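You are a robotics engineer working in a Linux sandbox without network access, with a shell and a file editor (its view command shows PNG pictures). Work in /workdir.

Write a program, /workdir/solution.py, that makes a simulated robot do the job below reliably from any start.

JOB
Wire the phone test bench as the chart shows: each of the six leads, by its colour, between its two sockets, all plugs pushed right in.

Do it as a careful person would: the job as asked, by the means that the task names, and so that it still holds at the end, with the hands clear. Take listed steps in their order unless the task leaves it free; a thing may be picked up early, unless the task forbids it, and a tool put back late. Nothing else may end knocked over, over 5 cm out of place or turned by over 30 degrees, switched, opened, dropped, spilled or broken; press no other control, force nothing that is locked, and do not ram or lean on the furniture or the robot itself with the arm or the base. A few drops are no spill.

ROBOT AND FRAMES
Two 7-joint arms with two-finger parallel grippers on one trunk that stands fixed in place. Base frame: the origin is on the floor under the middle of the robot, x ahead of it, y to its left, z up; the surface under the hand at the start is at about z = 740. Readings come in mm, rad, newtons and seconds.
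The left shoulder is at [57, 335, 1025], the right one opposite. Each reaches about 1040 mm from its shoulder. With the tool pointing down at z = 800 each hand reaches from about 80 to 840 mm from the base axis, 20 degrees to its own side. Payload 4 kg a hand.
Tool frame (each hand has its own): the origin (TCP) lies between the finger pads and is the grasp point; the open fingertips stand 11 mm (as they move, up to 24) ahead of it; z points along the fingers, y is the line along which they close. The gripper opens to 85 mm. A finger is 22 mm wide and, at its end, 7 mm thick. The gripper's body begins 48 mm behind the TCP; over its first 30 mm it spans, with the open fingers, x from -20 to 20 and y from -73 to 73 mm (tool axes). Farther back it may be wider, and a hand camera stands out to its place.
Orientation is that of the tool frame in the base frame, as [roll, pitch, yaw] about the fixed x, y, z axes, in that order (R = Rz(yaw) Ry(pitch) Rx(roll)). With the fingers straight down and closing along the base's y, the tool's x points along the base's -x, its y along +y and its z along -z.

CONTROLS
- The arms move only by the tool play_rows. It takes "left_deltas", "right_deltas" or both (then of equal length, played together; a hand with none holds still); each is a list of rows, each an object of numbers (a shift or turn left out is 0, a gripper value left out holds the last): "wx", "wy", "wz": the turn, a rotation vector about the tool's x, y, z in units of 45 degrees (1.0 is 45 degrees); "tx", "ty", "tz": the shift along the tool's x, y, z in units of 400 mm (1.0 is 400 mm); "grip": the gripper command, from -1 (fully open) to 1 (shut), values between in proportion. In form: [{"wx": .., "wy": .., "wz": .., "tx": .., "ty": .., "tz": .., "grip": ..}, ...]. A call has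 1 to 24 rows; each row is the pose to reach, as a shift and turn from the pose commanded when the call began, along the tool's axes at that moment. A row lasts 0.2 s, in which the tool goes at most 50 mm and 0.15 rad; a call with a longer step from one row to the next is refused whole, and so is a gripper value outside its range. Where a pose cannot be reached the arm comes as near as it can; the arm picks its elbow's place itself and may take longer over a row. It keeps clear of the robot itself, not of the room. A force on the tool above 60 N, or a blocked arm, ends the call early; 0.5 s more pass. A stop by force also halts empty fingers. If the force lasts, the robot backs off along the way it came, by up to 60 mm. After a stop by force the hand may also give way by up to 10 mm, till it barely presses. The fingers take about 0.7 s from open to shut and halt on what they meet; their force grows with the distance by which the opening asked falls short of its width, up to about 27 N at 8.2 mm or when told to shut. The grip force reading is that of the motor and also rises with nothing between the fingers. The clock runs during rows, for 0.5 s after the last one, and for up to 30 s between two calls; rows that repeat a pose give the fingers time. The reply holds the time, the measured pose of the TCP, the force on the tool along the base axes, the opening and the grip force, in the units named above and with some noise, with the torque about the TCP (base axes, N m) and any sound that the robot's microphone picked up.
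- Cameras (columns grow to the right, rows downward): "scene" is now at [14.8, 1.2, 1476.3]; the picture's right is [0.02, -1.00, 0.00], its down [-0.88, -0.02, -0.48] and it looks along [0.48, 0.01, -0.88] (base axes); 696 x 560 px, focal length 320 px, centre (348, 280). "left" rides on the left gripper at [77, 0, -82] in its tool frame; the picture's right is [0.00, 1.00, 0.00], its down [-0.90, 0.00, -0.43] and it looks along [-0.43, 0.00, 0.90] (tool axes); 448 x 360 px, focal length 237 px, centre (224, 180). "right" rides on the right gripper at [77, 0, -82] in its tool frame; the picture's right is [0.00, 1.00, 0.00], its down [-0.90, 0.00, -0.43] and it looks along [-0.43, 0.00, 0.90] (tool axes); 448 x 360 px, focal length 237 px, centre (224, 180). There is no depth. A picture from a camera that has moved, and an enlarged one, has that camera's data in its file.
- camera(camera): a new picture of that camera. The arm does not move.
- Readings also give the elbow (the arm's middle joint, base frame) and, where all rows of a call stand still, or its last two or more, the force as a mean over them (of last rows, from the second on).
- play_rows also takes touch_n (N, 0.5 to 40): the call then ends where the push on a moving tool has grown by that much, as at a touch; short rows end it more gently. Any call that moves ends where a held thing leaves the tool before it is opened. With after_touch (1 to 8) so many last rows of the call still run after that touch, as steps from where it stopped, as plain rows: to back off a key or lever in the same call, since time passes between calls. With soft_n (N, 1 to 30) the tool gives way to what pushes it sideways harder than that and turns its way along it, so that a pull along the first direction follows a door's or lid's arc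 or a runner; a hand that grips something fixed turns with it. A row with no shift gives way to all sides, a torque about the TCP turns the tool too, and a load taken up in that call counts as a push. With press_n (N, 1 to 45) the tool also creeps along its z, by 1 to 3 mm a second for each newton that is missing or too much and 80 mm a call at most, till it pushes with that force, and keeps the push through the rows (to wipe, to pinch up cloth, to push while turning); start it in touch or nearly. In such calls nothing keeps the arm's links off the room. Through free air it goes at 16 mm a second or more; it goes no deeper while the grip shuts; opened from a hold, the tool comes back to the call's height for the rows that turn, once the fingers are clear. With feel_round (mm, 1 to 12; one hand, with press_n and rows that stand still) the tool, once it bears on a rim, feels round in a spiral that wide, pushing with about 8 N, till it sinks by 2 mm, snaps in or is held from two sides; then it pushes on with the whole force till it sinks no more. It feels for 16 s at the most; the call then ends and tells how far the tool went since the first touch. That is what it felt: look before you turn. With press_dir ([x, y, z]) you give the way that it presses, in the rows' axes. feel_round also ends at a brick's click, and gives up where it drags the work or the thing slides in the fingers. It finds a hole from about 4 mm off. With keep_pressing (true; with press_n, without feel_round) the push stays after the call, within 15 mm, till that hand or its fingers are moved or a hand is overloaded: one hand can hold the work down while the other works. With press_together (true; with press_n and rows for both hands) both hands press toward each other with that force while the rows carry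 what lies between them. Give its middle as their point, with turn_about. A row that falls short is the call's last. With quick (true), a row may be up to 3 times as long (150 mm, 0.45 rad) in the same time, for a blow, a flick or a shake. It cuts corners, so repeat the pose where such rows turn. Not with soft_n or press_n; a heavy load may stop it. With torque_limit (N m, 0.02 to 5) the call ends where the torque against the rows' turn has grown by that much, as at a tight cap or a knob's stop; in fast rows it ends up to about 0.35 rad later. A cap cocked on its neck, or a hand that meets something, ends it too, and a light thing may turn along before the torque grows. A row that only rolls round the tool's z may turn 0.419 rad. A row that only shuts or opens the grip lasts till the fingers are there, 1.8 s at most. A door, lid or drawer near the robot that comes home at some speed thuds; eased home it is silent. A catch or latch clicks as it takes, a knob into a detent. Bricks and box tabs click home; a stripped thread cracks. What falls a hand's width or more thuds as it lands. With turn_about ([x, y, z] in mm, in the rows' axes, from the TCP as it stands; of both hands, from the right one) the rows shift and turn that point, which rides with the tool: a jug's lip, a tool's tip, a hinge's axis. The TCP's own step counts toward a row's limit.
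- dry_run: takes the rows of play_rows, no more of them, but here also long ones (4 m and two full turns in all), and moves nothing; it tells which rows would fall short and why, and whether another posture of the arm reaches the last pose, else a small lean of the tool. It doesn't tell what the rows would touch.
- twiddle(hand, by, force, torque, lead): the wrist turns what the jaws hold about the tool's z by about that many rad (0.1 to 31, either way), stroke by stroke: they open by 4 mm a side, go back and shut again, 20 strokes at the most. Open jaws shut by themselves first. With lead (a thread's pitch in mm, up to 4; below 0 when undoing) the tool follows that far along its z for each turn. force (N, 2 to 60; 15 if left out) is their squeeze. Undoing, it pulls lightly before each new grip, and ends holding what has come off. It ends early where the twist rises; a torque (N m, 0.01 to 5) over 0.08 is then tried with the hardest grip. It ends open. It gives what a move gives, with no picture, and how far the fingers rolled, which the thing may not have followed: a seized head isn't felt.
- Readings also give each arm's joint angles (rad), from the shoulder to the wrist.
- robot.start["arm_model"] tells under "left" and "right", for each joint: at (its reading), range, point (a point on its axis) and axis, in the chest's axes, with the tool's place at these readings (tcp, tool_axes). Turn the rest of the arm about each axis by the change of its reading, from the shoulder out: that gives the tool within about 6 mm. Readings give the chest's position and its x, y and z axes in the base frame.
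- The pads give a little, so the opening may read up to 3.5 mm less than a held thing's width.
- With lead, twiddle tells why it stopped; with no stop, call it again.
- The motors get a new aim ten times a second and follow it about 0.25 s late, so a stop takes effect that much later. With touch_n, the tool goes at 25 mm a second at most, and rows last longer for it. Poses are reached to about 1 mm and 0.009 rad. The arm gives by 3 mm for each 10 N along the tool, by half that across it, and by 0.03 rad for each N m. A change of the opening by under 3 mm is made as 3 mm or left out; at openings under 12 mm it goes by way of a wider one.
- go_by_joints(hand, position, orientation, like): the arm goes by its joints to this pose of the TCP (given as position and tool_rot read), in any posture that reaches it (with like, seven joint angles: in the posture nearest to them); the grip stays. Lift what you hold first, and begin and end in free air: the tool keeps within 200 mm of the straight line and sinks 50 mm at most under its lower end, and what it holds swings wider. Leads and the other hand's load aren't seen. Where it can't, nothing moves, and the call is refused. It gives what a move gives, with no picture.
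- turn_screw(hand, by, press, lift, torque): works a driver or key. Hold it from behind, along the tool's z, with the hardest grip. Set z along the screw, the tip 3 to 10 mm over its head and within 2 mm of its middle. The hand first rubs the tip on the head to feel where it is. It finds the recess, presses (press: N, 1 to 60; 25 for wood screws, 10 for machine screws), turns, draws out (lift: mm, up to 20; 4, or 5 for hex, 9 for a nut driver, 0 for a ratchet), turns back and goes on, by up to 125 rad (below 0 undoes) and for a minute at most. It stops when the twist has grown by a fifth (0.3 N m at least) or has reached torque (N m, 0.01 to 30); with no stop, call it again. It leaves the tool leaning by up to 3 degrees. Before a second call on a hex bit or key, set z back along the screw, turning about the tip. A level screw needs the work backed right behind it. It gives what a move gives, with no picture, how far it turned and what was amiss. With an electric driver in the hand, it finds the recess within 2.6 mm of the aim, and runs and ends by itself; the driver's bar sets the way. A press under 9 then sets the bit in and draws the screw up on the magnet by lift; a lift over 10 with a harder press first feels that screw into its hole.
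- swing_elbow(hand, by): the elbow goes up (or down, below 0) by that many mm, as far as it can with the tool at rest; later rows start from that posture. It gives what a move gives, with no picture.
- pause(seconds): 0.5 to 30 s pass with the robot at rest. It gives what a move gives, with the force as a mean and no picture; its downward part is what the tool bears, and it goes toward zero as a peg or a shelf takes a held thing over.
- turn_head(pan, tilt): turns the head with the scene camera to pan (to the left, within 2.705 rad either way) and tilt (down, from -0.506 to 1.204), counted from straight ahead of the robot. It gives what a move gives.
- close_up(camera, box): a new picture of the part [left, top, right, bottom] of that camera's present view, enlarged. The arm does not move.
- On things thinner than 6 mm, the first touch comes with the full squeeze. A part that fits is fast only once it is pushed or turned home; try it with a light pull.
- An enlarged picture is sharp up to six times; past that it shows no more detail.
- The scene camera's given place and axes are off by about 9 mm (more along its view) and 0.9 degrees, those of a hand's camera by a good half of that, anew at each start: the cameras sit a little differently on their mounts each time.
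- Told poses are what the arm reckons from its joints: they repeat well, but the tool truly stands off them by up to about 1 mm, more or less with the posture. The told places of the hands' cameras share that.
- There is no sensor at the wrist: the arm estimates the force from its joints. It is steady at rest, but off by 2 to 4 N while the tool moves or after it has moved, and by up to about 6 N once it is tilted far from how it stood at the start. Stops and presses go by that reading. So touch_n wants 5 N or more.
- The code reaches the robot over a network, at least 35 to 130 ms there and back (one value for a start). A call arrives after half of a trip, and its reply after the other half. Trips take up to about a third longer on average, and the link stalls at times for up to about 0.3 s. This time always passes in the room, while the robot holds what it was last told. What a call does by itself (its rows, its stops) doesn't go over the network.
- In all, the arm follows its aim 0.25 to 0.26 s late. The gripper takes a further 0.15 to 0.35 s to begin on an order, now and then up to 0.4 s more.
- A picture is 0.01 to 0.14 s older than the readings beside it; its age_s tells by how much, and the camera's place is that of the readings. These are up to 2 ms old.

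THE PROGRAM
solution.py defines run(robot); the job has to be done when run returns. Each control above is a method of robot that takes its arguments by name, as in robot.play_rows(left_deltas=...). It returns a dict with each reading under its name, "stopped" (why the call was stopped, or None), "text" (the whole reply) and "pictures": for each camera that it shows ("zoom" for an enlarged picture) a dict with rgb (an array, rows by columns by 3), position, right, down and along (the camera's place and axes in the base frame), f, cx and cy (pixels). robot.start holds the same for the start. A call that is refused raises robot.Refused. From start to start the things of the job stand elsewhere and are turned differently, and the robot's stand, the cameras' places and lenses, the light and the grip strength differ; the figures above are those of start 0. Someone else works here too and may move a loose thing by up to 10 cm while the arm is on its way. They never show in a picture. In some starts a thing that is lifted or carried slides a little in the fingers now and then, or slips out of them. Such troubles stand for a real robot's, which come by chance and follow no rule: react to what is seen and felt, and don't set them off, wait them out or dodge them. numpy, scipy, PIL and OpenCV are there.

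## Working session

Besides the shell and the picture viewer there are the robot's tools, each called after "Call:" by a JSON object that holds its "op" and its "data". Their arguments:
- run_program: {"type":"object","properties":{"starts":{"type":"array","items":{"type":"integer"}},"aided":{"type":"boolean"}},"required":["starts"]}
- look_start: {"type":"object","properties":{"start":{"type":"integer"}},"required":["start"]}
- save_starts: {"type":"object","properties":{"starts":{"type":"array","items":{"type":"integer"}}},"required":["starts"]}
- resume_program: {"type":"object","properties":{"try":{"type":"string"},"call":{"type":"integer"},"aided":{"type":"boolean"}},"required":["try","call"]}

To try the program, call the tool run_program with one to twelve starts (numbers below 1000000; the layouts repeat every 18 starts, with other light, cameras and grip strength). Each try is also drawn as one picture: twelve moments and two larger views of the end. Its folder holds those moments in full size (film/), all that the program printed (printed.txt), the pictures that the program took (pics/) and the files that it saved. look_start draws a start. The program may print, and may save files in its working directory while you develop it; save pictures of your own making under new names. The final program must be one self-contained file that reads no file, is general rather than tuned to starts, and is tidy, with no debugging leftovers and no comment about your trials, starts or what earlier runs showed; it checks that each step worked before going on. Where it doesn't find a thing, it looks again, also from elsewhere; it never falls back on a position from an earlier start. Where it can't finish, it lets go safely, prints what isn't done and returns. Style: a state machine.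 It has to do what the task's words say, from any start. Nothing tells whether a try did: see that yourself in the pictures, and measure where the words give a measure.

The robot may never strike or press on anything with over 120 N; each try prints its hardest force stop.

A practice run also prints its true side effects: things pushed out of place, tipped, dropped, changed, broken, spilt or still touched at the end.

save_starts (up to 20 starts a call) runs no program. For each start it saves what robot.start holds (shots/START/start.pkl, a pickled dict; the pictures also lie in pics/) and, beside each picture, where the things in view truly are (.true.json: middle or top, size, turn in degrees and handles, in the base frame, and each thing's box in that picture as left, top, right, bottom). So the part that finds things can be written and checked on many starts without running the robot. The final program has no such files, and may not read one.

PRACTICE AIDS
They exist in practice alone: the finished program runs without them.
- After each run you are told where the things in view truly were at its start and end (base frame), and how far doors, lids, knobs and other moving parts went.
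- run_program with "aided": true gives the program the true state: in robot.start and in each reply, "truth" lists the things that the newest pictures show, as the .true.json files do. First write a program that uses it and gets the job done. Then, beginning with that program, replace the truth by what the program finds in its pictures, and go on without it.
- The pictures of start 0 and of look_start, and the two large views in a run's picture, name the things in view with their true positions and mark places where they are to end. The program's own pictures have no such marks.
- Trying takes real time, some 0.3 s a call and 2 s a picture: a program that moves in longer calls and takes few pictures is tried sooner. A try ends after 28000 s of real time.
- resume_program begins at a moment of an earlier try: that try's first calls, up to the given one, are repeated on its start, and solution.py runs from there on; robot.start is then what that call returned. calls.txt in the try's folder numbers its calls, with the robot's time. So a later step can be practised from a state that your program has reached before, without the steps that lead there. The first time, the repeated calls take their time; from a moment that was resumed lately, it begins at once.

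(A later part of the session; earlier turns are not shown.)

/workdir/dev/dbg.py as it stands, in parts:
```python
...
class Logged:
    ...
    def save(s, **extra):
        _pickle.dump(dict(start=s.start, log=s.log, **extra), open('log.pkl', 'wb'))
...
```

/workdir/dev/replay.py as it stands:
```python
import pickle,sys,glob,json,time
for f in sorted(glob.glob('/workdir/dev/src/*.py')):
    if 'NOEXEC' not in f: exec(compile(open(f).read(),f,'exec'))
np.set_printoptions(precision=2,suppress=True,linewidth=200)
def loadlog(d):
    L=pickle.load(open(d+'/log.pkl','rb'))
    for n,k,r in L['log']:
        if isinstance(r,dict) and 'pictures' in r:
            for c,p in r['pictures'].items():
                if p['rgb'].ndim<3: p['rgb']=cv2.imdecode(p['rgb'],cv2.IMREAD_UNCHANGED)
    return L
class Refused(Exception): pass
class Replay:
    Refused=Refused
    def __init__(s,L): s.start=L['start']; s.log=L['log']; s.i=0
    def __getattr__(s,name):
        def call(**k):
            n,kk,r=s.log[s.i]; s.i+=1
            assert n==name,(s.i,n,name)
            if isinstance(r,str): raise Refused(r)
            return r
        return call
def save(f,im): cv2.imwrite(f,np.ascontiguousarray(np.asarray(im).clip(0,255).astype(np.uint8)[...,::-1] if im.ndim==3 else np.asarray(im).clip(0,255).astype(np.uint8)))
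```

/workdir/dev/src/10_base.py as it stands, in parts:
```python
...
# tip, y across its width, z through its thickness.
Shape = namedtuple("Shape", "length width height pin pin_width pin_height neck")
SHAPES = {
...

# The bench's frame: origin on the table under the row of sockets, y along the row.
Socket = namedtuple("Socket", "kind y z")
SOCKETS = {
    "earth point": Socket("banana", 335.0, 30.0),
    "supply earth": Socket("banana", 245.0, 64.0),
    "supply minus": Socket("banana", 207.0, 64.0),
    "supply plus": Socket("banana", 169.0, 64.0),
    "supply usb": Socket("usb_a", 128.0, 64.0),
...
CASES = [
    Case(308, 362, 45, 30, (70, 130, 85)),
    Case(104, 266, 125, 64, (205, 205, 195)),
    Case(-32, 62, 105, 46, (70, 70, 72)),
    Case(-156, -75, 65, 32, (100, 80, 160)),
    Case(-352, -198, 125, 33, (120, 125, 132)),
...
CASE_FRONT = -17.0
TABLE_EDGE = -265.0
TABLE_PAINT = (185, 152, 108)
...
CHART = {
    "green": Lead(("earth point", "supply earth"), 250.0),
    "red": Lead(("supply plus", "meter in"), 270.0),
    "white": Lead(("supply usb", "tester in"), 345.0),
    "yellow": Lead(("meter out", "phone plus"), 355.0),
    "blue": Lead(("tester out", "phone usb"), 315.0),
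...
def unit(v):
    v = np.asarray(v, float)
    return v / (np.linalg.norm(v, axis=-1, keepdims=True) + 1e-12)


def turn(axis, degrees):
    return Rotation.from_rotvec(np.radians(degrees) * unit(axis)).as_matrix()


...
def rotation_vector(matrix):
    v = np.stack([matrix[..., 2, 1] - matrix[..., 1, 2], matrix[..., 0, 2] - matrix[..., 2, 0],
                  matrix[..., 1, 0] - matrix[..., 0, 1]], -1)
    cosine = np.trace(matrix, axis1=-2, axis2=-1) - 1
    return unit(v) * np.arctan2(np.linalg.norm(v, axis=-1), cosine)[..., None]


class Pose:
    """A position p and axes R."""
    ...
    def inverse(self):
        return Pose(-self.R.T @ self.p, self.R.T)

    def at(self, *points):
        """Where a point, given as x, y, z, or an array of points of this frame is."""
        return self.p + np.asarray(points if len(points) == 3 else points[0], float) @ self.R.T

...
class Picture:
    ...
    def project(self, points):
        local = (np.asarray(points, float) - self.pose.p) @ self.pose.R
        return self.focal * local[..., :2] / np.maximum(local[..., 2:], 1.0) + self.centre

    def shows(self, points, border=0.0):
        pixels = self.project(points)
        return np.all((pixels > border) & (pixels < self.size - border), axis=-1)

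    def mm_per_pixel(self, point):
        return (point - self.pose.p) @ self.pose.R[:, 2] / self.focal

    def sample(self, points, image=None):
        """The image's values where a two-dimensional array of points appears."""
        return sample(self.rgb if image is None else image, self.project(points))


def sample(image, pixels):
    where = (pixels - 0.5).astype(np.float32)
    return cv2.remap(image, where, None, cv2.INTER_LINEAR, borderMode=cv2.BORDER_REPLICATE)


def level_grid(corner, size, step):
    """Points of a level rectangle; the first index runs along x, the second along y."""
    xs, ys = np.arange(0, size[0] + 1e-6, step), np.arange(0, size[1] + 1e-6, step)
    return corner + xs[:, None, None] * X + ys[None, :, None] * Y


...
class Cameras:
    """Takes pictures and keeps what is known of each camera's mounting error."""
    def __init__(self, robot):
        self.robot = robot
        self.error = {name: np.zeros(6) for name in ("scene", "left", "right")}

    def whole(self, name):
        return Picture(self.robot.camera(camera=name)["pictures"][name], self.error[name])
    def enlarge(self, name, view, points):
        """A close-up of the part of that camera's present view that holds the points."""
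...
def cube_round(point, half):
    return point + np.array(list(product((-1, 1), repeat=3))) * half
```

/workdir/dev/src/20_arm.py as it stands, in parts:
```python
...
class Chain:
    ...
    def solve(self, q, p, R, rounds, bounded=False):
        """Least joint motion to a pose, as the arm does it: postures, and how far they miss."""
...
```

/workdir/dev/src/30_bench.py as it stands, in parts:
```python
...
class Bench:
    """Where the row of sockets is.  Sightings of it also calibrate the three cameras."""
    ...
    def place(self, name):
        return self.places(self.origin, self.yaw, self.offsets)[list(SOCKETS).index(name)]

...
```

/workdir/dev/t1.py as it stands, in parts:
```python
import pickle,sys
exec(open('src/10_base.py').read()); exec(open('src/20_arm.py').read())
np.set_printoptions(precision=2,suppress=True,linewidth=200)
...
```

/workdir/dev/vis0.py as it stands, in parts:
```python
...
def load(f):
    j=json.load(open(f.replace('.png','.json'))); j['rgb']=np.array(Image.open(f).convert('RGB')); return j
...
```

View /tmp/a.png

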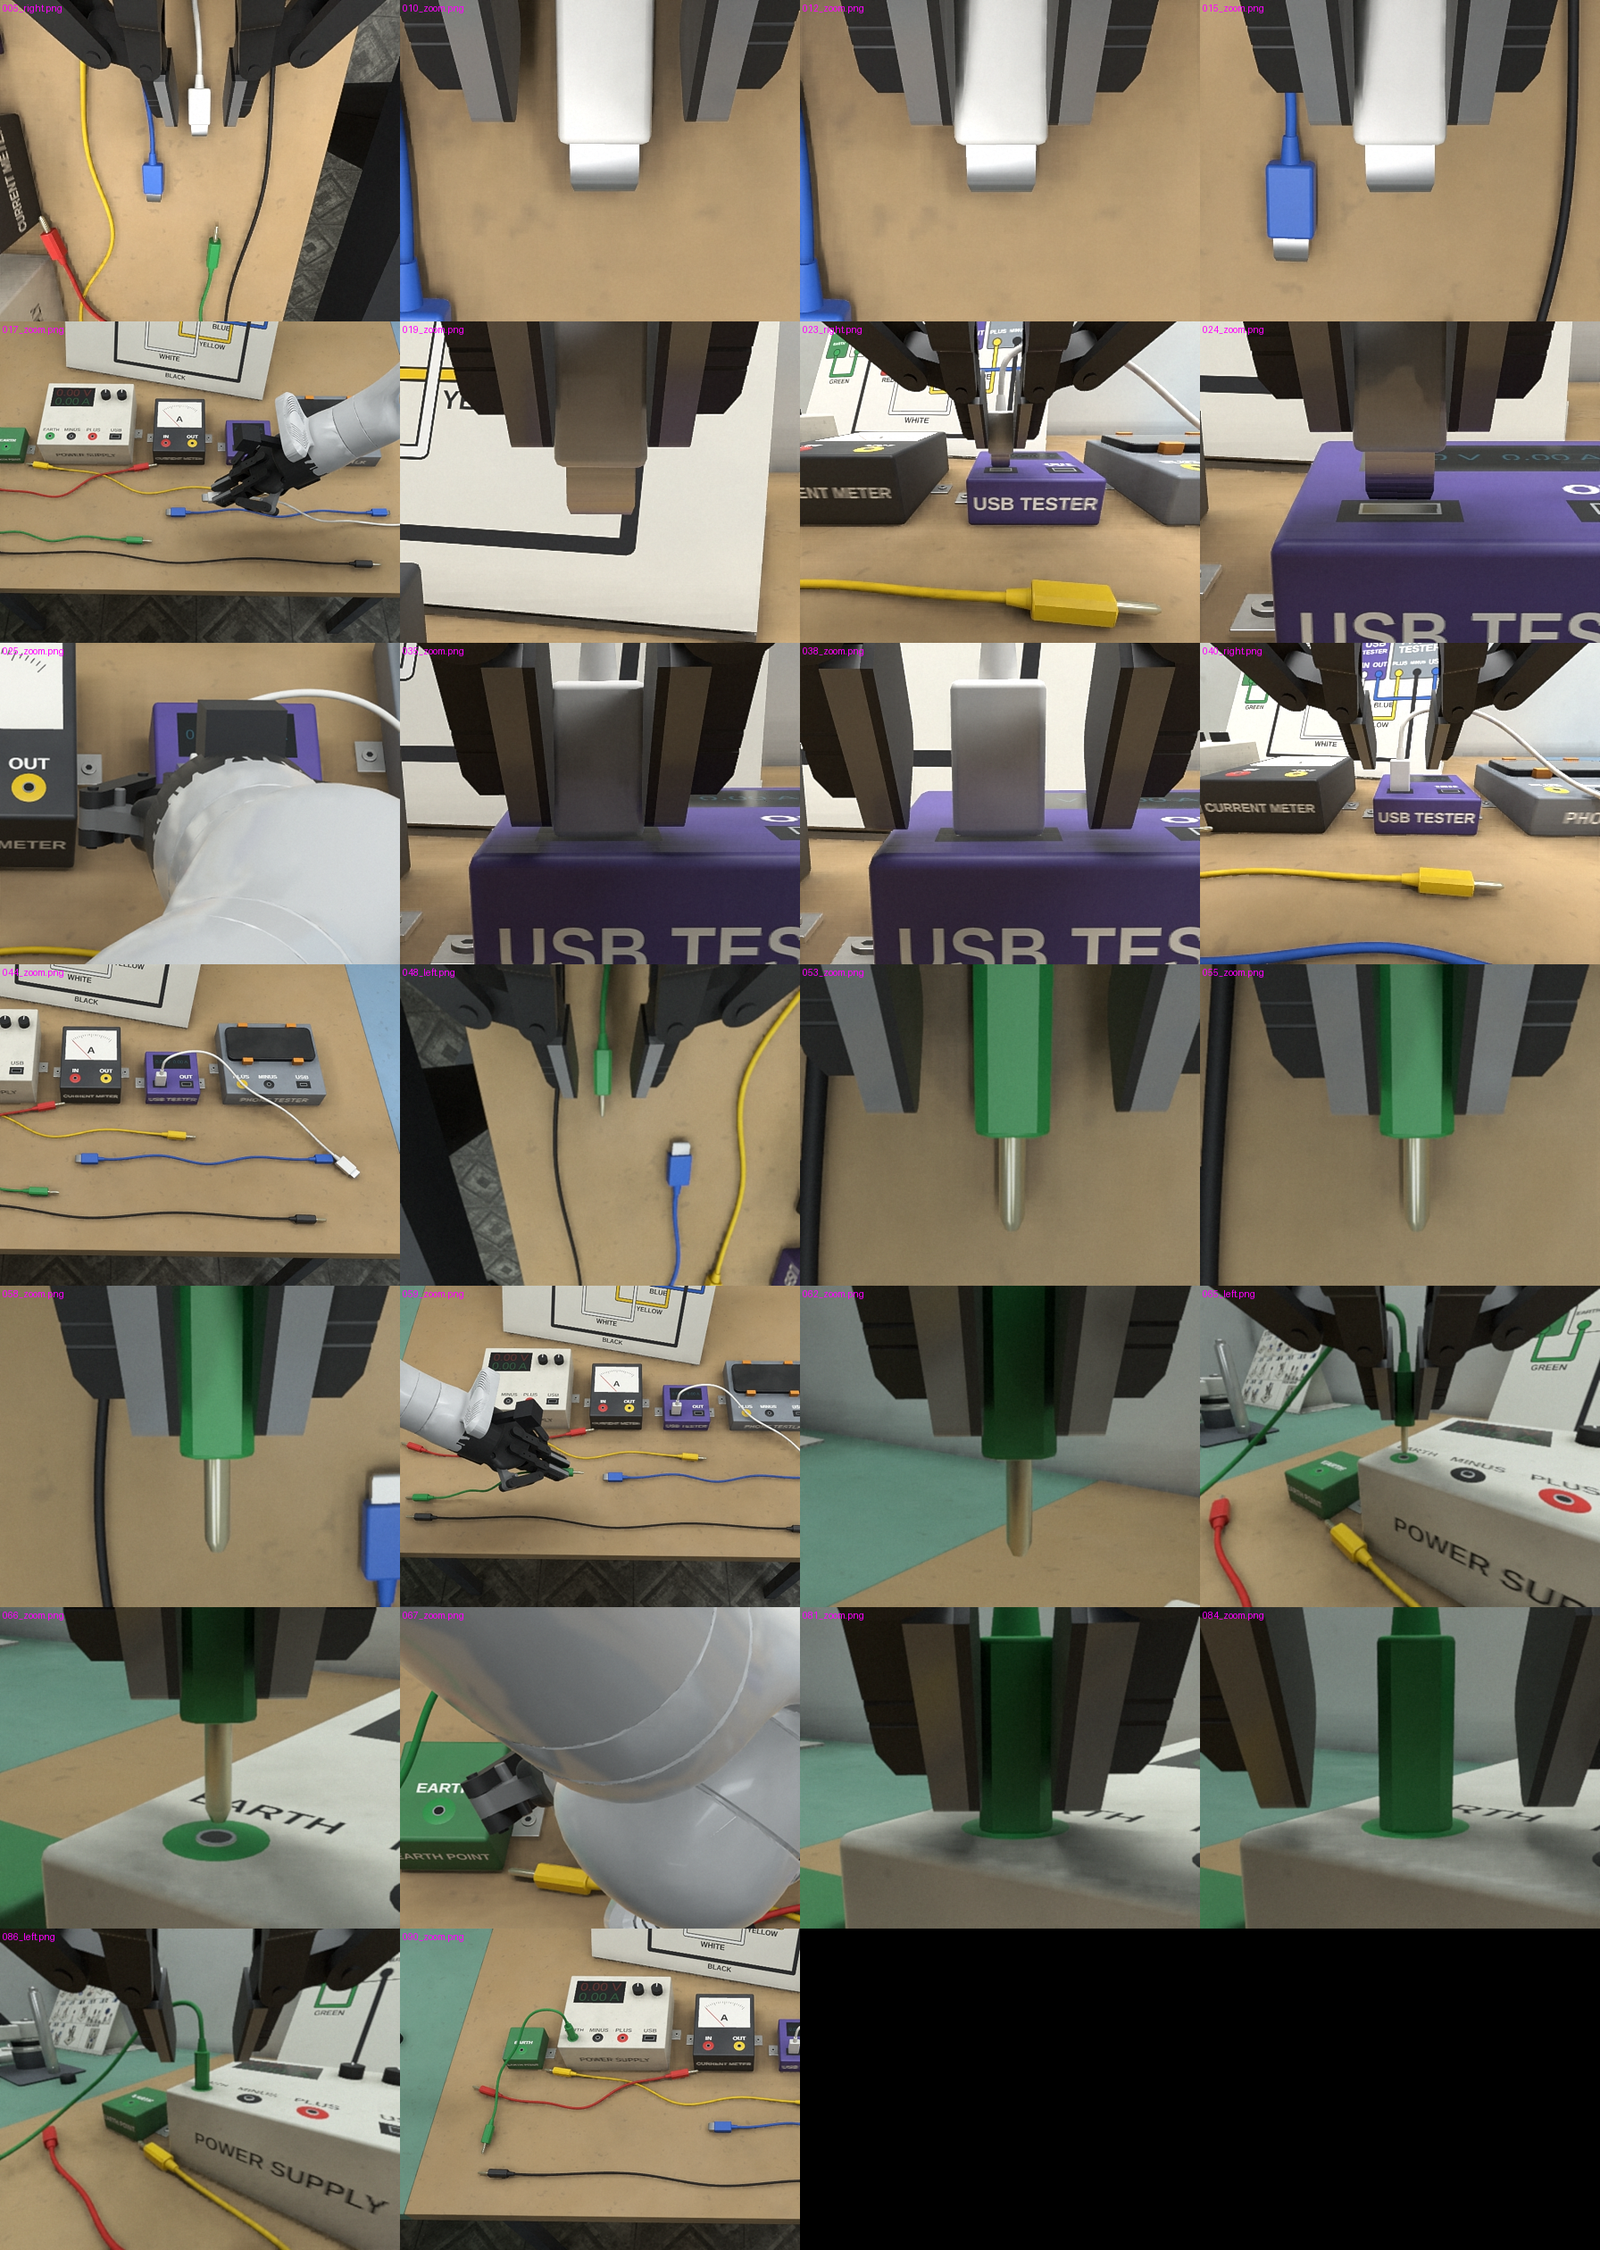

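```bash
cd /workdir/dev; python3 - <<'E'
s=open('src/10_base.py').read()
old=s[s.index('Shape = namedtuple'):s.index("# The bench's frame")]
new='''Shape = namedtuple("Shape", "length width height bevel pin pin_width pin_height")
SHAPES = {
    "banana": Shape(28.0, 11.0, 11.0, 1.8, 16.0, 4.0, 4.0),
    "usb_a": Shape(26.0, 16.0, 9.0, 0.6, 9.0, 12.0, 4.5),
    "usb_c": Shape(26.0, 13.0, 9.0, 0.6, 7.0, 8.4, 2.6),
}
NECK = 9.0   # the length of the sleeve between a plug's body and its cord

'''
s=s.replace(old,new)
s=s.replace('''        self.error = {name: np.zeros(6) for name in ("scene", "left", "right")}
''','''        self.error = {name: np.zeros(6) for name in ("scene", "left", "right")}
        self.gain = {name: np.ones(3) for name in self.error}
''')
open('src/10_base.py','w').write(s)
E
cat > src/40_plugs.py <<'E'
# --------------------------------------------------------------- seeing the plugs

# Colours as they look once the table top is balanced to TABLE_PAINT.
PAINTS = {
    "green": [(68, 157, 86), (25, 75, 32)],
    "red": [(211, 68, 62), (120, 30, 26)],
    "white": [(250, 245, 236), (170, 163, 152)],
    "yellow": [(226, 186, 53), (150, 118, 26)],
    "blue": [(69, 112, 199), (36, 58, 108)],
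    "black": [(63, 62, 61), (25, 24, 23)],
    "room": [TABLE_PAINT, (100, 81, 57), (116, 152, 128), (148, 177, 197), (105, 89, 153), (215, 125, 50)],
}


def likenesses(image, gain):
    """For each lead, how much each pixel has its colour rather than any other (0 to 1)."""
    def features(rgb):
        r, g, b = np.moveaxis(np.log(np.float32(rgb) + 5), -1, 0)
        return np.stack([r - g, b - g, 0.1 * (r + g + b)], -1)

    seen = features(image * np.float32(gain))
    apart = {name: np.sqrt(np.min([((seen - f) ** 2).sum(-1) for f in features(paints)], axis=0))
             for name, paints in PAINTS.items()}
    result = {}
    for colour in CHART:
        other = np.min([d for name, d in apart.items() if name != colour], axis=0)
        result[colour] = np.clip(2 * other / (other + apart[colour] + 0.02) - 0.5, 0, 1)
    return result


def plug_parts(kind):
    """The corners of a plug's three convex parts: body, metal tip and neck."""
    def ring(x, width, height, bevel):
        w, h = width / 2, height / 2
        return [(x, sy * y, sz * z) for y, z in ((w, h - bevel), (w - bevel, h)) for sy in (-1, 1) for sz in (-1, 1)]

    s = SHAPES[kind]
    body = ring(0, s.width, s.height, s.bevel) + ring(-s.length, s.width, s.height, s.bevel)
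    if kind == "banana":
        tip = [p for x, d in ((0, 3.9), (s.pin - 3, 3.9), (s.pin, 1.6)) for p in ring(x, d, d, 0.29 * d)]
    else:
        tip = [p for x, less in ((0, 0), (s.pin - 1.5, 0), (s.pin, 1.4))
               for p in ring(x, s.pin_width - less, s.pin_height - less, 0.2)]
    return np.array(body), np.array(tip), np.array(ring(-s.length, 7, 7, 2) + ring(-s.length - NECK, 5, 5, 1.5))


class Sight:
    """One picture, made ready for fitting a plug of one colour."""

    def __init__(self, picture, colour, gain, covers=()):
        self.picture = picture
        self.tones = cv2.GaussianBlur(np.sqrt(picture.rgb.astype(np.float32)), (0, 0), 0.8)
        self.likeness = likenesses(self.tones ** 2, gain)[colour]
        self.covers = [picture.project(corners) for corners in covers]

    def outline(self, pose, parts):
        """Points of the body's and the tip's outline: in the plug's frame, their normals, their part."""
        pixels = [self.picture.project(pose.at(part)) for part in parts]
        spacing = 1.3 / self.picture.mm_per_pixel(pose.p)
        found = []
        for index in (0, 1):
            order = cv2.convexHull(np.float32(pixels[index]), returnPoints=False)[:, 0]
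            along = pixels[index][np.roll(order, -1)] - pixels[index][order]
            counts = np.round(np.linalg.norm(along, axis=1) / spacing).astype(int)
            edge = np.repeat(np.arange(len(order)), counts)
            share = ((np.arange(len(edge)) - (np.cumsum(counts) - counts)[edge] + 0.5) / counts[edge])[:, None]
            points = (1 - share) * parts[index][order[edge]] + share * parts[index][np.roll(order, -1)[edge]]
            normals = unit(along[edge][:, ::-1] * (1, -1))
            beyond = self.picture.project(pose.at(points)) + 0.3 * spacing * normals
            keep = np.all((beyond > 3) & (beyond < self.picture.size - 3), axis=1)
            for cover in pixels[:index] + pixels[index + 1:] + self.covers:
                hull = cv2.convexHull(np.float32(cover))[:, 0]
                sides, to_point = np.roll(hull, -1, 0) - hull, beyond[:, None] - hull
                keep &= np.any(sides[:, 0] * to_point[..., 1] < sides[:, 1] * to_point[..., 0], axis=1)
            found.append((points[keep], normals[keep], np.full(keep.sum(), index)))
        return [np.concatenate(column) for column in zip(*found)]

    def edges(self, pose, parts, reach):
        """How far outward (mm) the edge is seen from each outline point, how clearly, and the slopes."""
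        points, normals, part = self.outline(pose, parts)
        scale = self.picture.mm_per_pixel(pose.p)
        step = max(0.5 * scale, reach / 24)
        offsets = np.arange(-round(reach / step) - 5, round(reach / step) + 6) * step
        lines = self.picture.project(pose.at(points))[:, None] + normals[:, None] * offsets[:, None] / scale
        if not len(lines):
            return np.zeros(0), np.zeros(0), np.zeros((0, 6)), part
        tones, likeness = sample(self.tones, lines), sample(self.likeness, lines)
        change = np.linalg.norm(tones[:, 6:-4] - tones[:, 4:-6], axis=-1) / min(2 * step / scale, 3)
        inside, outside = likeness[:, :-10], likeness[:, 10:]
        fitting = np.where(part[:, None] == 0, (0.1 + inside) * (1.1 - outside), 0.6)
        strength = np.sqrt(change) * fitting * np.exp(-0.5 * (offsets[5:-5] / (0.7 * reach)) ** 2)
        near = np.abs(np.arange(change.shape[1]) - strength.argmax(1)[:, None]) <= 3
        peak = np.maximum(change * near - 0.6 * (change * near).max(1, keepdims=True), 0) + 1e-9 * near
        clear = np.minimum(strength.max(1) / 0.45, 1)

        camera = self.picture.pose
        local = (pose.at(points) - camera.p) @ camera.R
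        across = np.column_stack([normals, -(normals * local[:, :2]).sum(1) / local[:, 2]]) @ camera.R.T @ pose.R
        return peak @ offsets[5:-5] / peak.sum(1), clear, np.hstack([across, np.cross(points, across)]), part


def fit_plug(sights, kind, guess, spread, reaches):
    """Fit a plug's outline to the pictures.

    The spread tells how far it may be from the guess: along its three axes (mm)
    and about them (degrees).  Returns the pose, and the share of the body's
    outline that is found again in the pictures.
    """
    parts, pose = plug_parts(kind), guess
    stiffness = np.diag(1 / np.r_[spread[:3], np.radians(spread[3:])] ** 2)
    for reach in reaches:
        found, clear, slopes, part = (np.concatenate(c) for c in zip(*[s.edges(pose, parts, reach) for s in sights]))
        if len(found) < 8:
            return guess, 0.0
        away = guess.inverse() @ pose
        drift, step = np.r_[away.p, rotation_vector(away.R)], np.zeros(6)
        for tolerance in (0.5, 0.3, 0.2, 0.15):
            weights = clear / (1 + ((found - slopes @ step) / (tolerance * reach)) ** 2) ** 2 / (0.5 * reach) ** 2
            step = np.linalg.solve(slopes.T * weights @ slopes + stiffness,
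                                   slopes.T @ (weights * found) - stiffness @ drift)
        pose = pose @ Pose(step[:3], Rotation.from_rotvec(step[3:]).as_matrix())
    agrees = clear * np.exp(-0.5 * ((found - slopes @ step) / (0.35 * reach)) ** 2)
    return pose, float(agrees[part == 0].sum() / max((part == 0).sum(), 8))
E
cat > src/45_table.py <<'E'
# ------------------------------------------------------- the table seen from above

Plug = namedtuple("Plug", "colour kind pose score")
PLAN_CORNER, PLAN_SIZE = np.array([TABLE_EDGE + 2, -600, 6]), (480, 1160)


def plug_stamp(kind):
    """Weights that add up to 1 on a lying plug that points along the first index."""
    s = SHAPES[kind]
    along, across = np.meshgrid(np.arange(-27, 28), np.abs(np.arange(-27, 28)), indexing="ij")
    half, wide = s.length / 2, s.width / 2 + 0.7
    body = (np.abs(along) < half) & (across < wide)
    flanks = (np.abs(along) < half) & (across > wide + 0.5) & (across < wide + 4)
    ends = (np.abs(along) > half + 1) & (np.abs(along) < half + 6) & (across < wide) & ((along > 0) | (across > 4))
    neck = (along < -half - 2) & (along > -half - 12) & (across < 2)
    ahead = (along > half + 2) & (along < half + 12) & (across < 2)
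    return np.float32(sum(weight * area / area.sum() for weight, area in
                          ((0.8, body), (-0.5, flanks), (-0.3, ends), (0.2, neck), (-0.2, ahead))))


class Table:
    """A plan of the table from the head's camera, 1 mm to the cell, with the leads on it."""

    def __init__(self, cameras, bench):
        self.cameras, self.bench = cameras, bench
        self.first = None
        self.corner = self.eye = self.likeness = None

    def look(self):
        self.corner = self.bench.origin + PLAN_CORNER
        grid = level_grid(self.corner, PLAN_SIZE, 1.0)
        whole = self.cameras.whole("scene")
        self.eye, plan = whole.pose.p, whole.sample(grid)
        for along in (350, -380, 0):
            picture = self.cameras.enlarge("scene", whole, cube_round(self.bench.origin + (-75, along, 10), (215, 200, 0)))
            shown = picture.shows(grid, 3)
            plan[shown] = picture.sample(grid)[shown]
        self.cameras.gain["scene"] = TABLE_PAINT / np.median(plan[10:220, 170:1030], axis=(0, 1))
        plan = cv2.GaussianBlur(plan * np.float32(self.cameras.gain["scene"]), (0, 0), 0.6)
        if self.first is None:
            self.first = plan
        changed = cv2.GaussianBlur(np.abs(np.log((plan + 10) / (self.first + 10))).max(-1), (0, 0), 1) > 0.2
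        open_table = (grid[..., 0] < self.bench.origin[0] + CASE_FRONT - 3) & (
            np.abs(grid[..., 1] - self.bench.origin[1]) < 490)
        self.likeness = {colour: likeness * (open_table | changed)
                         for colour, likeness in likenesses(plan, np.ones(3)).items()}

    def cell(self, points):
        """Where in the plan points appear, as (row, column)."""
        rays = np.asarray(points, float) - self.eye
        return (self.eye + rays * (self.corner[2] - self.eye[2]) / rays[..., 2:] - self.corner)[..., :2]

    def point(self, cell, height):
        """The point at this height over the table that appears in a cell."""
        ray = self.corner + np.r_[cell, 0] - self.eye
        return self.eye + ray * (self.bench.origin[2] + height - self.eye[2]) / ray[2]

    def values(self, image, points):
        return ndimage.map_coordinates(image, np.moveaxis(self.cell(points), -1, 0), order=1)

    def resting_point(self, cell, half_height):
        """The same for something that lies on an instrument, if that is seen there, or on the table."""
        for case in CASES:
            x, y, _ = self.point(cell, case.height + half_height) - self.bench.origin
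            if CASE_FRONT < x < case.back and case.right < y < case.left:
                return self.point(cell, case.height + half_height)
        return self.point(cell, half_height)

    def loose_plugs(self, colour, plugged):
        """The plugs of a lead that are in none of its sockets, as far as they are seen."""
        likeness = self.likeness[colour].copy()
        kinds = [SOCKETS[name].kind for name in CHART[colour].sockets if name not in plugged]
        for name in set(CHART[colour].sockets) & set(plugged):
            ends = self.cell(self.bench.place(name) + np.outer((0, 32), Z))[:, ::-1].astype(int)
            cv2.line(likeness, tuple(ends[0]), tuple(ends[1]), 0, 26)
        padded = np.pad(likeness, 60)
        blobs = cv2.GaussianBlur(likeness, (0, 0), 3.5)
        spots = []
        for _ in range(5):
            row, column = np.unravel_index(blobs.argmax(), blobs.shape)
            if blobs.max() < 0.4:
                break
            cv2.circle(blobs, (int(column), int(row)), 24, 0, -1)
            patch = padded[row + 20:row + 101, column + 20:column + 101]
            spots.append({kind: self.match_plug(patch, np.array([row, column]), colour, kind) for kind in set(kinds)})
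        best, best_total = [], 0
        for choice in product(range(len(spots) + 1), repeat=len(kinds)):
            plugs = [spots[i][kind] for i, kind in zip(choice, kinds) if i < len(spots) and spots[i][kind].score > 0.4]
            total = sum(plug.score for plug in plugs)
            if total > best_total and (len(plugs) < 2 or np.linalg.norm(plugs[0].pose.p - plugs[1].pose.p) > 10):
                best, best_total = plugs, total
        return best

    def match_plug(self, patch, cell, colour, kind):
        stamp, best = plug_stamp(kind), None
        for heading in range(0, 360, 5):
            turned = cv2.warpAffine(stamp, cv2.getRotationMatrix2D((27, 27), heading, 1), stamp.shape)
            match = cv2.matchTemplate(patch, turned, cv2.TM_CCORR)
            if best is None or match.max() > best[0]:
                best = match.max(), heading, cell + np.unravel_index(match.argmax(), match.shape) - 13
        score, heading, middle = best
        shape, axes = SHAPES[kind], turn(Z, heading)
        face = self.resting_point(middle, shape.height / 2) + shape.length / 2 * axes[:, 0]
        return Plug(colour, kind, Pose(face, axes), float(score))

    def trace(self, colour, ends):
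        """The cells of a lead's cord between two points, in steps of 2 mm."""
        cost = 1 / (0.03 + cv2.GaussianBlur(self.likeness[colour], (0, 0), 1.0)[::2, ::2] ** 2)
        number = np.arange(cost.size).reshape(cost.shape)
        here = number[1:-1, 1:-1].ravel()
        ways = [(0, 1), (1, 0), (1, 1), (1, -1)]
        there = np.concatenate([here + rows * cost.shape[1] + columns for rows, columns in ways])
        here, lengths = np.tile(here, 4), np.repeat(np.linalg.norm(ways, axis=1), len(here))
        graph = sparse.csr_matrix((lengths * (cost.flat[here] + cost.flat[there]), (here, there)), (cost.size,) * 2)
        first, last = (number[tuple(np.clip(cell // 2, 1, np.array(cost.shape) - 2).astype(int))]
                       for cell in self.cell(ends))
        before = dijkstra(graph, directed=False, indices=last, return_predecessors=True)[1]
        path = [first]
        while path[-1] != last:
            path.append(before[path[-1]])
        return 2 * np.column_stack(np.unravel_index(path, cost.shape))

    def lying_on(self, plugs, others):
        """Those of the other leads that lie across the lead with these two plugs."""
        colour = plugs[0].colour
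        cells = self.trace(colour, [plug.pose.at(-4, 0, 0) for plug in plugs])
        own = self.likeness[colour][tuple(cells.T)]
        return [other for other in others if other != colour
                and np.any((self.likeness[other][tuple(cells.T)] > 0.6) & (own < 0.3))]
E
cat > t6.py <<'E'
exec(open('replay.py').read())
data=pickle.load(open('survey.pkl','rb'))
class Fake:
    def __init__(s,d): s.d=d; s.i=0
    def camera(s,camera): s.i=0; return {'pictures':{'scene':s.d['pics'][0]}}
    def close_up(s,camera,box): s.i+=1; return {'pictures':{'zoom':s.d['pics'][[1,3,2][s.i-1]]}}
for s in range(18):
    d=data[s]; cams=Cameras(Fake(d)); cams.error=d['error']; b=Bench(cams); b.origin=d['origin']
    t0=time.time(); T=Table(cams,b); T.look(); t1=time.time(); out=''
    for c in CHART:
        P=T.loose_plugs(c,[])
        out+=f' {c}:'
        for p in P:
            tr=[t for t in d['truth'] if t['name']==c+' plug']
            out+=f' {p.score:.2f}'
            if tr:
                t=min(tr,key=lambda t:np.linalg.norm(t['centre']-p.pose.p)); a=np.array([-np.sin(np.radians(t['yaw'])),np.cos(np.radians(t['yaw'])),0])
                e=p.pose.p-t['centre']-a*(10.5 if p.kind=='banana' else 13.5); ang=np.degrees(np.arccos(np.clip(a@p.pose.R[:,0],-1,1)))
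                if np.linalg.norm(e)>4 or ang>5 or t['size'][0]!=SHAPES[p.kind].width: out+=f'!{e.round()}{ang:.0f}{p.kind}'
        if len(P)==2: out+=str(T.lying_on(P,CHART) or '')
    print(s,out,f'{t1-t0:.1f} {time.time()-t1:.1f}')
E
python3 t6.py
```

```text
0  green: 0.90 0.82 red: 0.88 0.90 white: 0.77![ 0. -8. -1.]3usb_a 0.83![ 1.  7. -1.]3usb_a yellow: 0.87 0.85['red'] blue: 0.93 0.91 black: 0.82 0.82 0.4 0.9
1  green: 0.92 0.93 red: 0.88 0.87 white: 0.77![ 1. -8.  1.]9usb_a 0.75![-1.  7.  1.]1usb_a yellow: 0.83 0.87 blue: 0.96 0.92 black: 0.81 0.79 0.3 0.8
2  green: 0.83 0.86 red: 0.81 0.80 white: 0.72![ 2.  7. -1.]4usb_a 0.74![ 2. -9. -1.]6usb_a yellow: 0.74 0.74 blue: 0.87 0.87['yellow'] black: 0.83 0.83 0.3 1.0
3  green: 0.90 0.90['black'] red: 0.79 0.87 white: 0.77![1. 9. 1.]2usb_a 0.77![ 3. -7.  1.]4usb_a yellow: 0.81 0.78['red'] blue: 0.94 0.93 black: 0.83 0.77 0.3 0.8
4  green: 0.90 0.90['black'] red: 0.90 0.89 white: 0.78![0. 8. 1.]1usb_a 0.78![-0. -6.  1.]1usb_a yellow: 0.84 0.75 blue: 0.95 0.89 black: 0.84 0.83 0.3 0.9
5  green: 0.92 0.91['red', 'black'] red: 0.89 0.91 white: 0.82![-1.  8.  1.]2usb_a 0.79![ 2. -5.  1.]7usb_a yellow: 0.87 0.87 blue: 0.95 0.93 black: 0.83 0.73['green', 'white'] 0.4 1.0
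6  green: 0.91 0.91 red: 0.87 0.88 white: 0.74![ 1. -7. -0.]7usb_a 0.70 yellow: 0.84 0.81 blue: 0.97 0.93 black: 0.85 0.81 0.3 1.0
7  green: 0.92 0.89 red: 0.88 0.86 white: 0.72![ 0.  6. -0.]5usb_a 0.72![ 0. -7. -0.]6usb_a yellow: 0.74 0.75 blue: 0.99 0.93 black: 0.84 0.84 0.3 0.9
8  green: 0.90 0.90 red: 0.91 0.90 white: 0.79![-0.  7.  1.]2usb_a 0.81![ 4. -6.  1.]4usb_a yellow: 0.86 0.88 blue: 0.94 0.91['white'] black: 0.80 0.79 0.4 0.9
9  green: 0.91 0.90 red: 0.83 0.85['yellow'] white: 0.77![ 1. -6. -0.]1usb_a 0.78![ 1.  8. -0.]1usb_a yellow: 0.82 0.79 blue: 0.94 0.94 black: 0.82 0.82 0.3 0.9
10  green: 0.91 0.90 red: 0.84 0.88 white: 0.75![-2. -5.  1.]1usb_a 0.76![1. 7. 1.]4usb_a yellow: 0.75 0.74 blue: 0.95 0.92['black'] black: 0.83 0.82![1. 1. 1.]5banana['red'] 0.4 1.1
11  green: 0.89 0.88 red: 0.85 0.85 white: 0.76![-2.  8.  1.]3usb_a 0.76![-1. -8.  1.]5usb_a['blue'] yellow: 0.82 0.77 blue: 0.96 0.88 black: 0.85 0.82 0.4 0.9
12  green: 0.90 0.88 red: 0.83 0.81 white: 0.78![ 1.  7. -1.]4usb_a 0.79![ 1. -7. -1.]1usb_a yellow: 0.75 0.73 blue: 0.86 0.92 black: 0.83 0.81['blue'] 0.3 1.1
13  green: 0.87 0.87 red: 0.79 0.78['yellow'] white: 0.72![1. 6. 0.]1usb_a 0.73![ 2. -8.  0.]4usb_a yellow: 0.71 0.74 blue: 0.91 0.91 black: 0.85 0.83 0.3 1.0
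14  green: 0.91 0.91 red: 0.91 0.89 white: 0.75![ 1. -9.  0.]1usb_a 0.75![1. 7. 0.]2usb_a yellow: 0.85 0.86 blue: 0.94 0.90 black: 0.81 0.83 0.4 1.0
15  green: 0.90 0.89 red: 0.89 0.87 white: 0.81![1. 8. 1.]1usb_a 0.79![ 1. -7.  1.]4usb_a yellow: 0.79 0.70 blue: 0.94 0.91 black: 0.81 0.80 0.4 0.9
16  green: 0.93 0.92 red: 0.90 0.89 white: 0.80![-1.  7.  0.]2usb_a 0.80![ 0. -7.  0.]2usb_a yellow: 0.83 0.84 blue: 0.94 0.90 black: 0.83 0.81 0.4 0.9
17  green: 0.88 0.87 red: 0.73 0.75 white: 0.69![ 7.  7. -0.]22usb_a 0.71![ 6. -8. -0.]23usb_a yellow: 0.71 0.69 blue: 0.94 0.88 black: 0.83 0.81 0.3 0.9
```

```bash
cd /workdir/dev; cat > t7.py <<'E'
exec(open('t6.py').read().split('for s in range(18)')[0])
ims=[]
for s,c in ((17,'white'),(17,'yellow'),(17,'red'),(5,'black')):
    d=data[s]; cams=Cameras(Fake(d)); cams.error=d['error']; b=Bench(cams); b.origin=d['origin']
    T=Table(cams,b); T.look(); ims.append(255*T.likeness[c][:260][::-1,::-1])
save('/tmp/a.png',np.vstack(ims))
E
python3 t7.py
```

```text
(no output)
```

View /tmp/a.png

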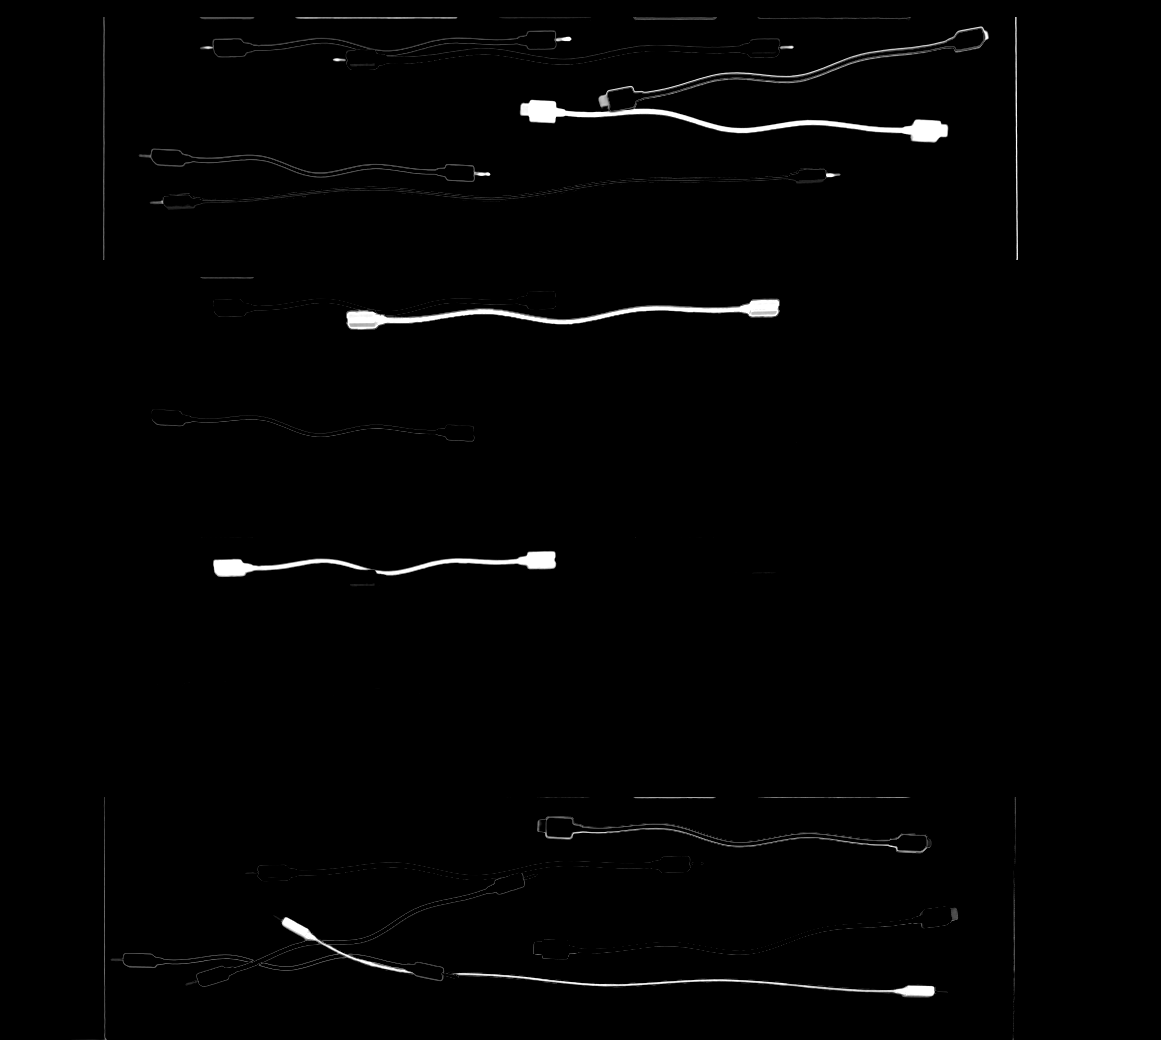

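```bash
cd /workdir/dev; python3 - <<'E'
s=open('src/45_table.py').read()
a=s.index('def plug_stamp'); b=s.index('class Table')
s=s[:a]+'''def plug_stamp(outlines, colour):
    """Weights that add up to 1 on a plug whose body, tip and neck have these outlines."""
    body, tip, neck = (cv2.fillConvexPoly(np.zeros((71, 71), np.uint8), np.int32(
        cv2.convexHull(np.float32(8 * (35 + cells[:, ::-1])))), 1, shift=3) > 0 for cells in outlines)
    tip, neck = tip & ~body, neck & ~body
    around = ndimage.binary_dilation(body, iterations=4) & ~(body | tip | neck)
    metal = 0.0 if colour == "white" else -0.2
    return np.float32(sum(weight * area / max(area.sum(), 1)
                          for weight, area in ((0.8, body), (0.2, neck), (-0.8, around), (metal, tip))))


'''+s[b:]
a=s.index('    def match_plug'); b=s.index('    def trace')
s=s[:a]+'''    def match_plug(self, patch, cell, colour, kind):
        shape, parts, best = SHAPES[kind], plug_parts(kind), None
        middle = self.resting_point(cell, shape.height / 2)
        for heading in range(0, 360, 5):
            axes = turn(Z, heading)
            pose = Pose(middle + shape.length / 2 * axes[:, 0], axes)
            stamp = plug_stamp([self.cell(pose.at(part)) - cell for part in parts], colour)
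            match = cv2.matchTemplate(patch, stamp, cv2.TM_CCORR)
            if best is None or match.max() > best.score:
                shift = np.r_[np.unravel_index(match.argmax(), match.shape), 13] - 13
                best = Plug(colour, kind, pose + shift, float(match.max()))
        return best

'''+s[b:]
s=s.replace("padded[row + 20:row + 101, column + 20:column + 101]","padded[row:row + 97, column:column + 97]").replace("np.pad(likeness, 60)","np.pad(likeness, 48)")
a=s.index('    def lying_on')
s=s[:a]+'''    def lies_on(self, upper, lower, cords):
        """Whether one lead's cord or plug is seen across the cord of another."""
        cells = cords[lower]
        hidden = cells[(self.likeness[upper][tuple(cells.T)] > 0.6) & (self.likeness[lower][tuple(cells.T)] < 0.3)]
        return bool(np.any(np.linalg.norm(hidden[:, None] - cords[upper], axis=-1) < 8))
'''
open('src/45_table.py','w').write(s)
s=open('t6.py').read()
s=s.replace("        if len(P)==2: out+=str(T.lying_on(P,CHART) or '')\n","        cords[c]=T.trace(c,[p.pose.at(-2,0,0) for p in P])\n    out+=str([a+'>'+b for a in CHART for b in CHART if a!=b and T.lies_on(a,b,cords)])\n").replace("out=''","out=''; cords={}")
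open('t6.py','w').write(s)
E
python3 t6.py
```

```text
0  green: 0.78 0.70 red: 0.82 0.83 white: 0.88 0.86 yellow: 0.81 0.76 blue: 0.71 0.74 black: 0.67 0.66['red>yellow'] 0.3 1.2
1  green: 0.80 0.78 red: 0.87 0.85 white: 0.92 0.93 yellow: 0.85 0.83 blue: 0.73![ 1. -0.  1.]6usb_a 0.73 black: 0.65 0.63![ 2. -2.  1.]7banana[] 0.3 1.1
2  green: 0.83 0.81 red: 0.88 0.87 white: 0.89 0.90 yellow: 0.84 0.81 blue: 0.80 0.73 black: 0.65 0.63['yellow>blue'] 0.3 1.3
3  green: 0.80 0.79 red: 0.88 0.84 white: 0.92 0.92 yellow: 0.83 0.84 blue: 0.76 0.73 black: 0.65 0.63['red>yellow', 'black>green'] 0.3 1.1
4  green: 0.79 0.77 red: 0.83 0.85 white: 0.84 0.85 yellow: 0.82 0.76 blue: 0.72 0.73 black: 0.68 0.68['black>green'] 0.3 1.2
5  green: 0.82 0.78 red: 0.87 0.87 white: 0.88 0.87 yellow: 0.86 0.85 blue: 0.80 0.74 black: 0.66![1. 2. 1.]6banana 0.63['green>black', 'red>green', 'black>green'] 0.3 1.3
6  green: 0.81 0.79 red: 0.84 0.84 white: 0.88 0.88 yellow: 0.82 0.83 blue: 0.75![ 0. -3. -0.]5usb_a 0.73 black: 0.68 0.66[] 0.3 1.3
7  green: 0.79 0.79 red: 0.84 0.83 white: 0.92 0.89 yellow: 0.86 0.85 blue: 0.78 0.73 black: 0.68 0.65[] 0.3 1.2
8  green: 0.77 0.78 red: 0.80 0.81 white: 0.89 0.91 yellow: 0.84 0.85 blue: 0.73 0.74 black: 0.63 0.62![2. 1. 1.]5banana['white>blue'] 0.3 1.2
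9  green: 0.78 0.79 red: 0.87 0.85 white: 0.87 0.89 yellow: 0.84 0.86 blue: 0.75 0.72 black: 0.65 0.68['yellow>red'] 0.3 1.2
10  green: 0.76 0.78 red: 0.85 0.83 white: 0.91 0.89 yellow: 0.84 0.84 blue: 0.76 0.73 black: 0.66 0.66![1. 0. 1.]5banana['red>black', 'black>blue'] 0.3 1.4
11  green: 0.78 0.80 red: 0.86 0.84 white: 0.91 0.88 yellow: 0.84 0.83 blue: 0.80 0.74![1. 0. 1.]6usb_c black: 0.67 0.67![2. 2. 1.]6banana['blue>white'] 0.3 1.1
12  green: 0.79 0.81 red: 0.87 0.87 white: 0.91 0.90 yellow: 0.85 0.84 blue: 0.83 0.75 black: 0.65 0.62[] 0.3 1.4
13  green: 0.81 0.80 red: 0.87 0.85 white: 0.91 0.90 yellow: 0.79 0.79 blue: 0.77 0.77 black: 0.66 0.66['yellow>red'] 0.3 1.2
14  green: 0.78 0.82 red: 0.85 0.85 white: 0.89 0.87 yellow: 0.85 0.83 blue: 0.75 0.72 black: 0.68 0.67![3. 1. 0.]6banana[] 0.3 1.2
15  green: 0.79 0.78 red: 0.81 0.82![ 2. -0.  1.]5banana white: 0.89 0.89 yellow: 0.77 0.68 blue: 0.74 0.71![ 2. -2.  1.]7usb_c black: 0.63 0.64[] 0.3 1.1
16  green: 0.80 0.80 red: 0.83 0.85 white: 0.90 0.90 yellow: 0.84 0.84 blue: 0.64![ 3. -2.  0.]5usb_a 0.79![-0. -3.  0.]0usb_c black: 0.66 0.64![ 2. -3.  0.]6banana[] 0.3 1.2
17  green: 0.80 0.79 red: 0.88 0.86 white: 0.91 0.90 yellow: 0.83 0.82 blue: 0.65![ 5.  0. -0.]9usb_a 0.82![ 3. -2. -2.]2usb_c black: 0.62 0.63[] 0.3 1.1
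```

```bash
cd /workdir/dev; python3 - <<'E'
s=open('src/45_table.py').read()
a=s.index('def plug_stamp'); b=s.index('    metal = 0.0')
s=s[:a]+'''def plug_stamp(outlines, colour):
    """Weights that add up to 1 on a plug whose body, tip and neck have these corners."""
    cells = np.moveaxis(np.mgrid[-35:36, -35:36], 0, -1)
    body, tip, neck = (beyond_hull(cells, corners) for corners in outlines)
    around = (body > 0) & (body < 4) & (tip > 0) & (neck > 0)
    body, tip, neck = body < -0.5, (tip < 0) & (body > 0), (neck < -0.5) & (body > 0)
'''+s[b:]
s=s.replace('''        hidden = cells[(self.likeness[upper][tuple(cells.T)] > 0.6) & (self.likeness[lower][tuple(cells.T)] < 0.3)]''','''        cells = np.vstack([cells, (cells[1:] + cells[:-1]) // 2])
        hidden = cells[self.likeness[upper][tuple(cells.T)] > self.likeness[lower][tuple(cells.T)] + 0.4]''')
open('src/45_table.py','w').write(s)
s=open('src/40_plugs.py').read()
a=s.index('                hull = cv2.convexHull(np.float32(cover))'); b=s.index('            found.append')
s=s[:a]+'                keep &= beyond_hull(beyond, cover) > 0\n'+s[b:]
s=s.replace('class Sight:','''def beyond_hull(points, corners):
    """How far points of a plane lie outside the convex hull of the corners (inside: below 0)."""
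    hull = cv2.convexHull(np.float32(corners))[:, 0]
    normals = np.float32(unit((np.roll(hull, -1, 0) - hull)[:, ::-1] * (1, -1)))
    return (np.tensordot(normals, np.float32(points), (1, -1)).T - (normals * hull).sum(1)).T.max(0)


class Sight:''')
open('src/40_plugs.py','w').write(s)
E
sed -i 's/or ang>5 or/or ang>7 or/' t6.py; python3 t6.py
```

```text
0  green: 0.91 0.83 red: 0.91 0.95 white: 0.95 0.93 yellow: 0.90 0.84 blue: 0.85 0.89 black: 0.80 0.79['red>yellow'] 0.3 1.3
1  green: 0.93 0.93 red: 0.95 0.93 white: 0.96 0.97 yellow: 0.90 0.91 blue: 0.86 0.88 black: 0.78 0.78[] 0.3 1.3
2  green: 0.95 0.94 red: 0.97 0.96 white: 0.96 0.97 yellow: 0.89 0.87 blue: 0.91 0.86 black: 0.76 0.76['yellow>blue'] 0.3 1.5
3  green: 0.92 0.91 red: 0.94 0.93 white: 0.98 0.97 yellow: 0.90 0.90 blue: 0.89 0.86 black: 0.79 0.76['red>yellow', 'black>green'] 0.3 1.3
4  green: 0.92 0.91 red: 0.94 0.94 white: 0.89 0.90 yellow: 0.90 0.81 blue: 0.85 0.85 black: 0.81 0.81['black>green'] 0.3 1.3
5  green: 0.93 0.91 red: 0.94 0.95 white: 0.95 0.94 yellow: 0.93 0.92 blue: 0.93 0.87 black: 0.80 0.76['green>black', 'red>green', 'black>green', 'black>red'] 0.3 1.5
6  green: 0.94 0.93 red: 0.92 0.94 white: 0.95 0.94 yellow: 0.89 0.89 blue: 0.88 0.85 black: 0.82 0.79[] 0.3 1.4
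7  green: 0.92 0.93 red: 0.94 0.93 white: 0.95 0.96 yellow: 0.91 0.92 blue: 0.92 0.87 black: 0.82 0.80[] 0.3 1.3
8  green: 0.91 0.91 red: 0.92 0.93 white: 0.94 0.94 yellow: 0.91 0.93 blue: 0.86 0.87 black: 0.77 0.76['white>blue'] 0.3 1.3
9  green: 0.90 0.91 red: 0.96 0.95 white: 0.94 0.97 yellow: 0.93 0.90 blue: 0.88 0.86 black: 0.78 0.82['yellow>red'] 0.3 1.2
10  green: 0.90 0.92 red: 0.96 0.95 white: 0.95 0.93 yellow: 0.90 0.91 blue: 0.89 0.88 black: 0.79 0.79['red>black', 'black>blue'] 0.3 1.5
11  green: 0.91 0.91 red: 0.92 0.91 white: 0.94 0.93 yellow: 0.90 0.88 blue: 0.91 0.88 black: 0.81 0.81['blue>white'] 0.3 1.3
12  green: 0.92 0.92 red: 0.97 0.98 white: 0.97 0.97 yellow: 0.92 0.90 blue: 0.92 0.89 black: 0.77 0.74[] 0.3 1.7
13  green: 0.92 0.93 red: 0.96 0.94 white: 0.96 0.96 yellow: 0.84 0.85 blue: 0.91 0.91 black: 0.79 0.79['yellow>red'] 0.3 1.4
14  green: 0.91 0.95 red: 0.95 0.94 white: 0.95 0.94 yellow: 0.92 0.90 blue: 0.89 0.87 black: 0.81 0.81[] 0.3 1.4
15  green: 0.92 0.91 red: 0.92 0.94 white: 0.95 0.93 yellow: 0.85 0.73 blue: 0.87 0.85 black: 0.77 0.77[] 0.3 1.3
16  green: 0.94 0.94 red: 0.94 0.94 white: 0.93 0.94 yellow: 0.90 0.92 blue: 0.86 0.85 black: 0.80 0.78[] 0.3 1.3
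17  green: 0.92 0.92 red: 0.93 0.92 white: 0.95 0.93 yellow: 0.87 0.83 blue: 0.87 0.86 black: 0.75 0.73[] 0.3 1.2
```

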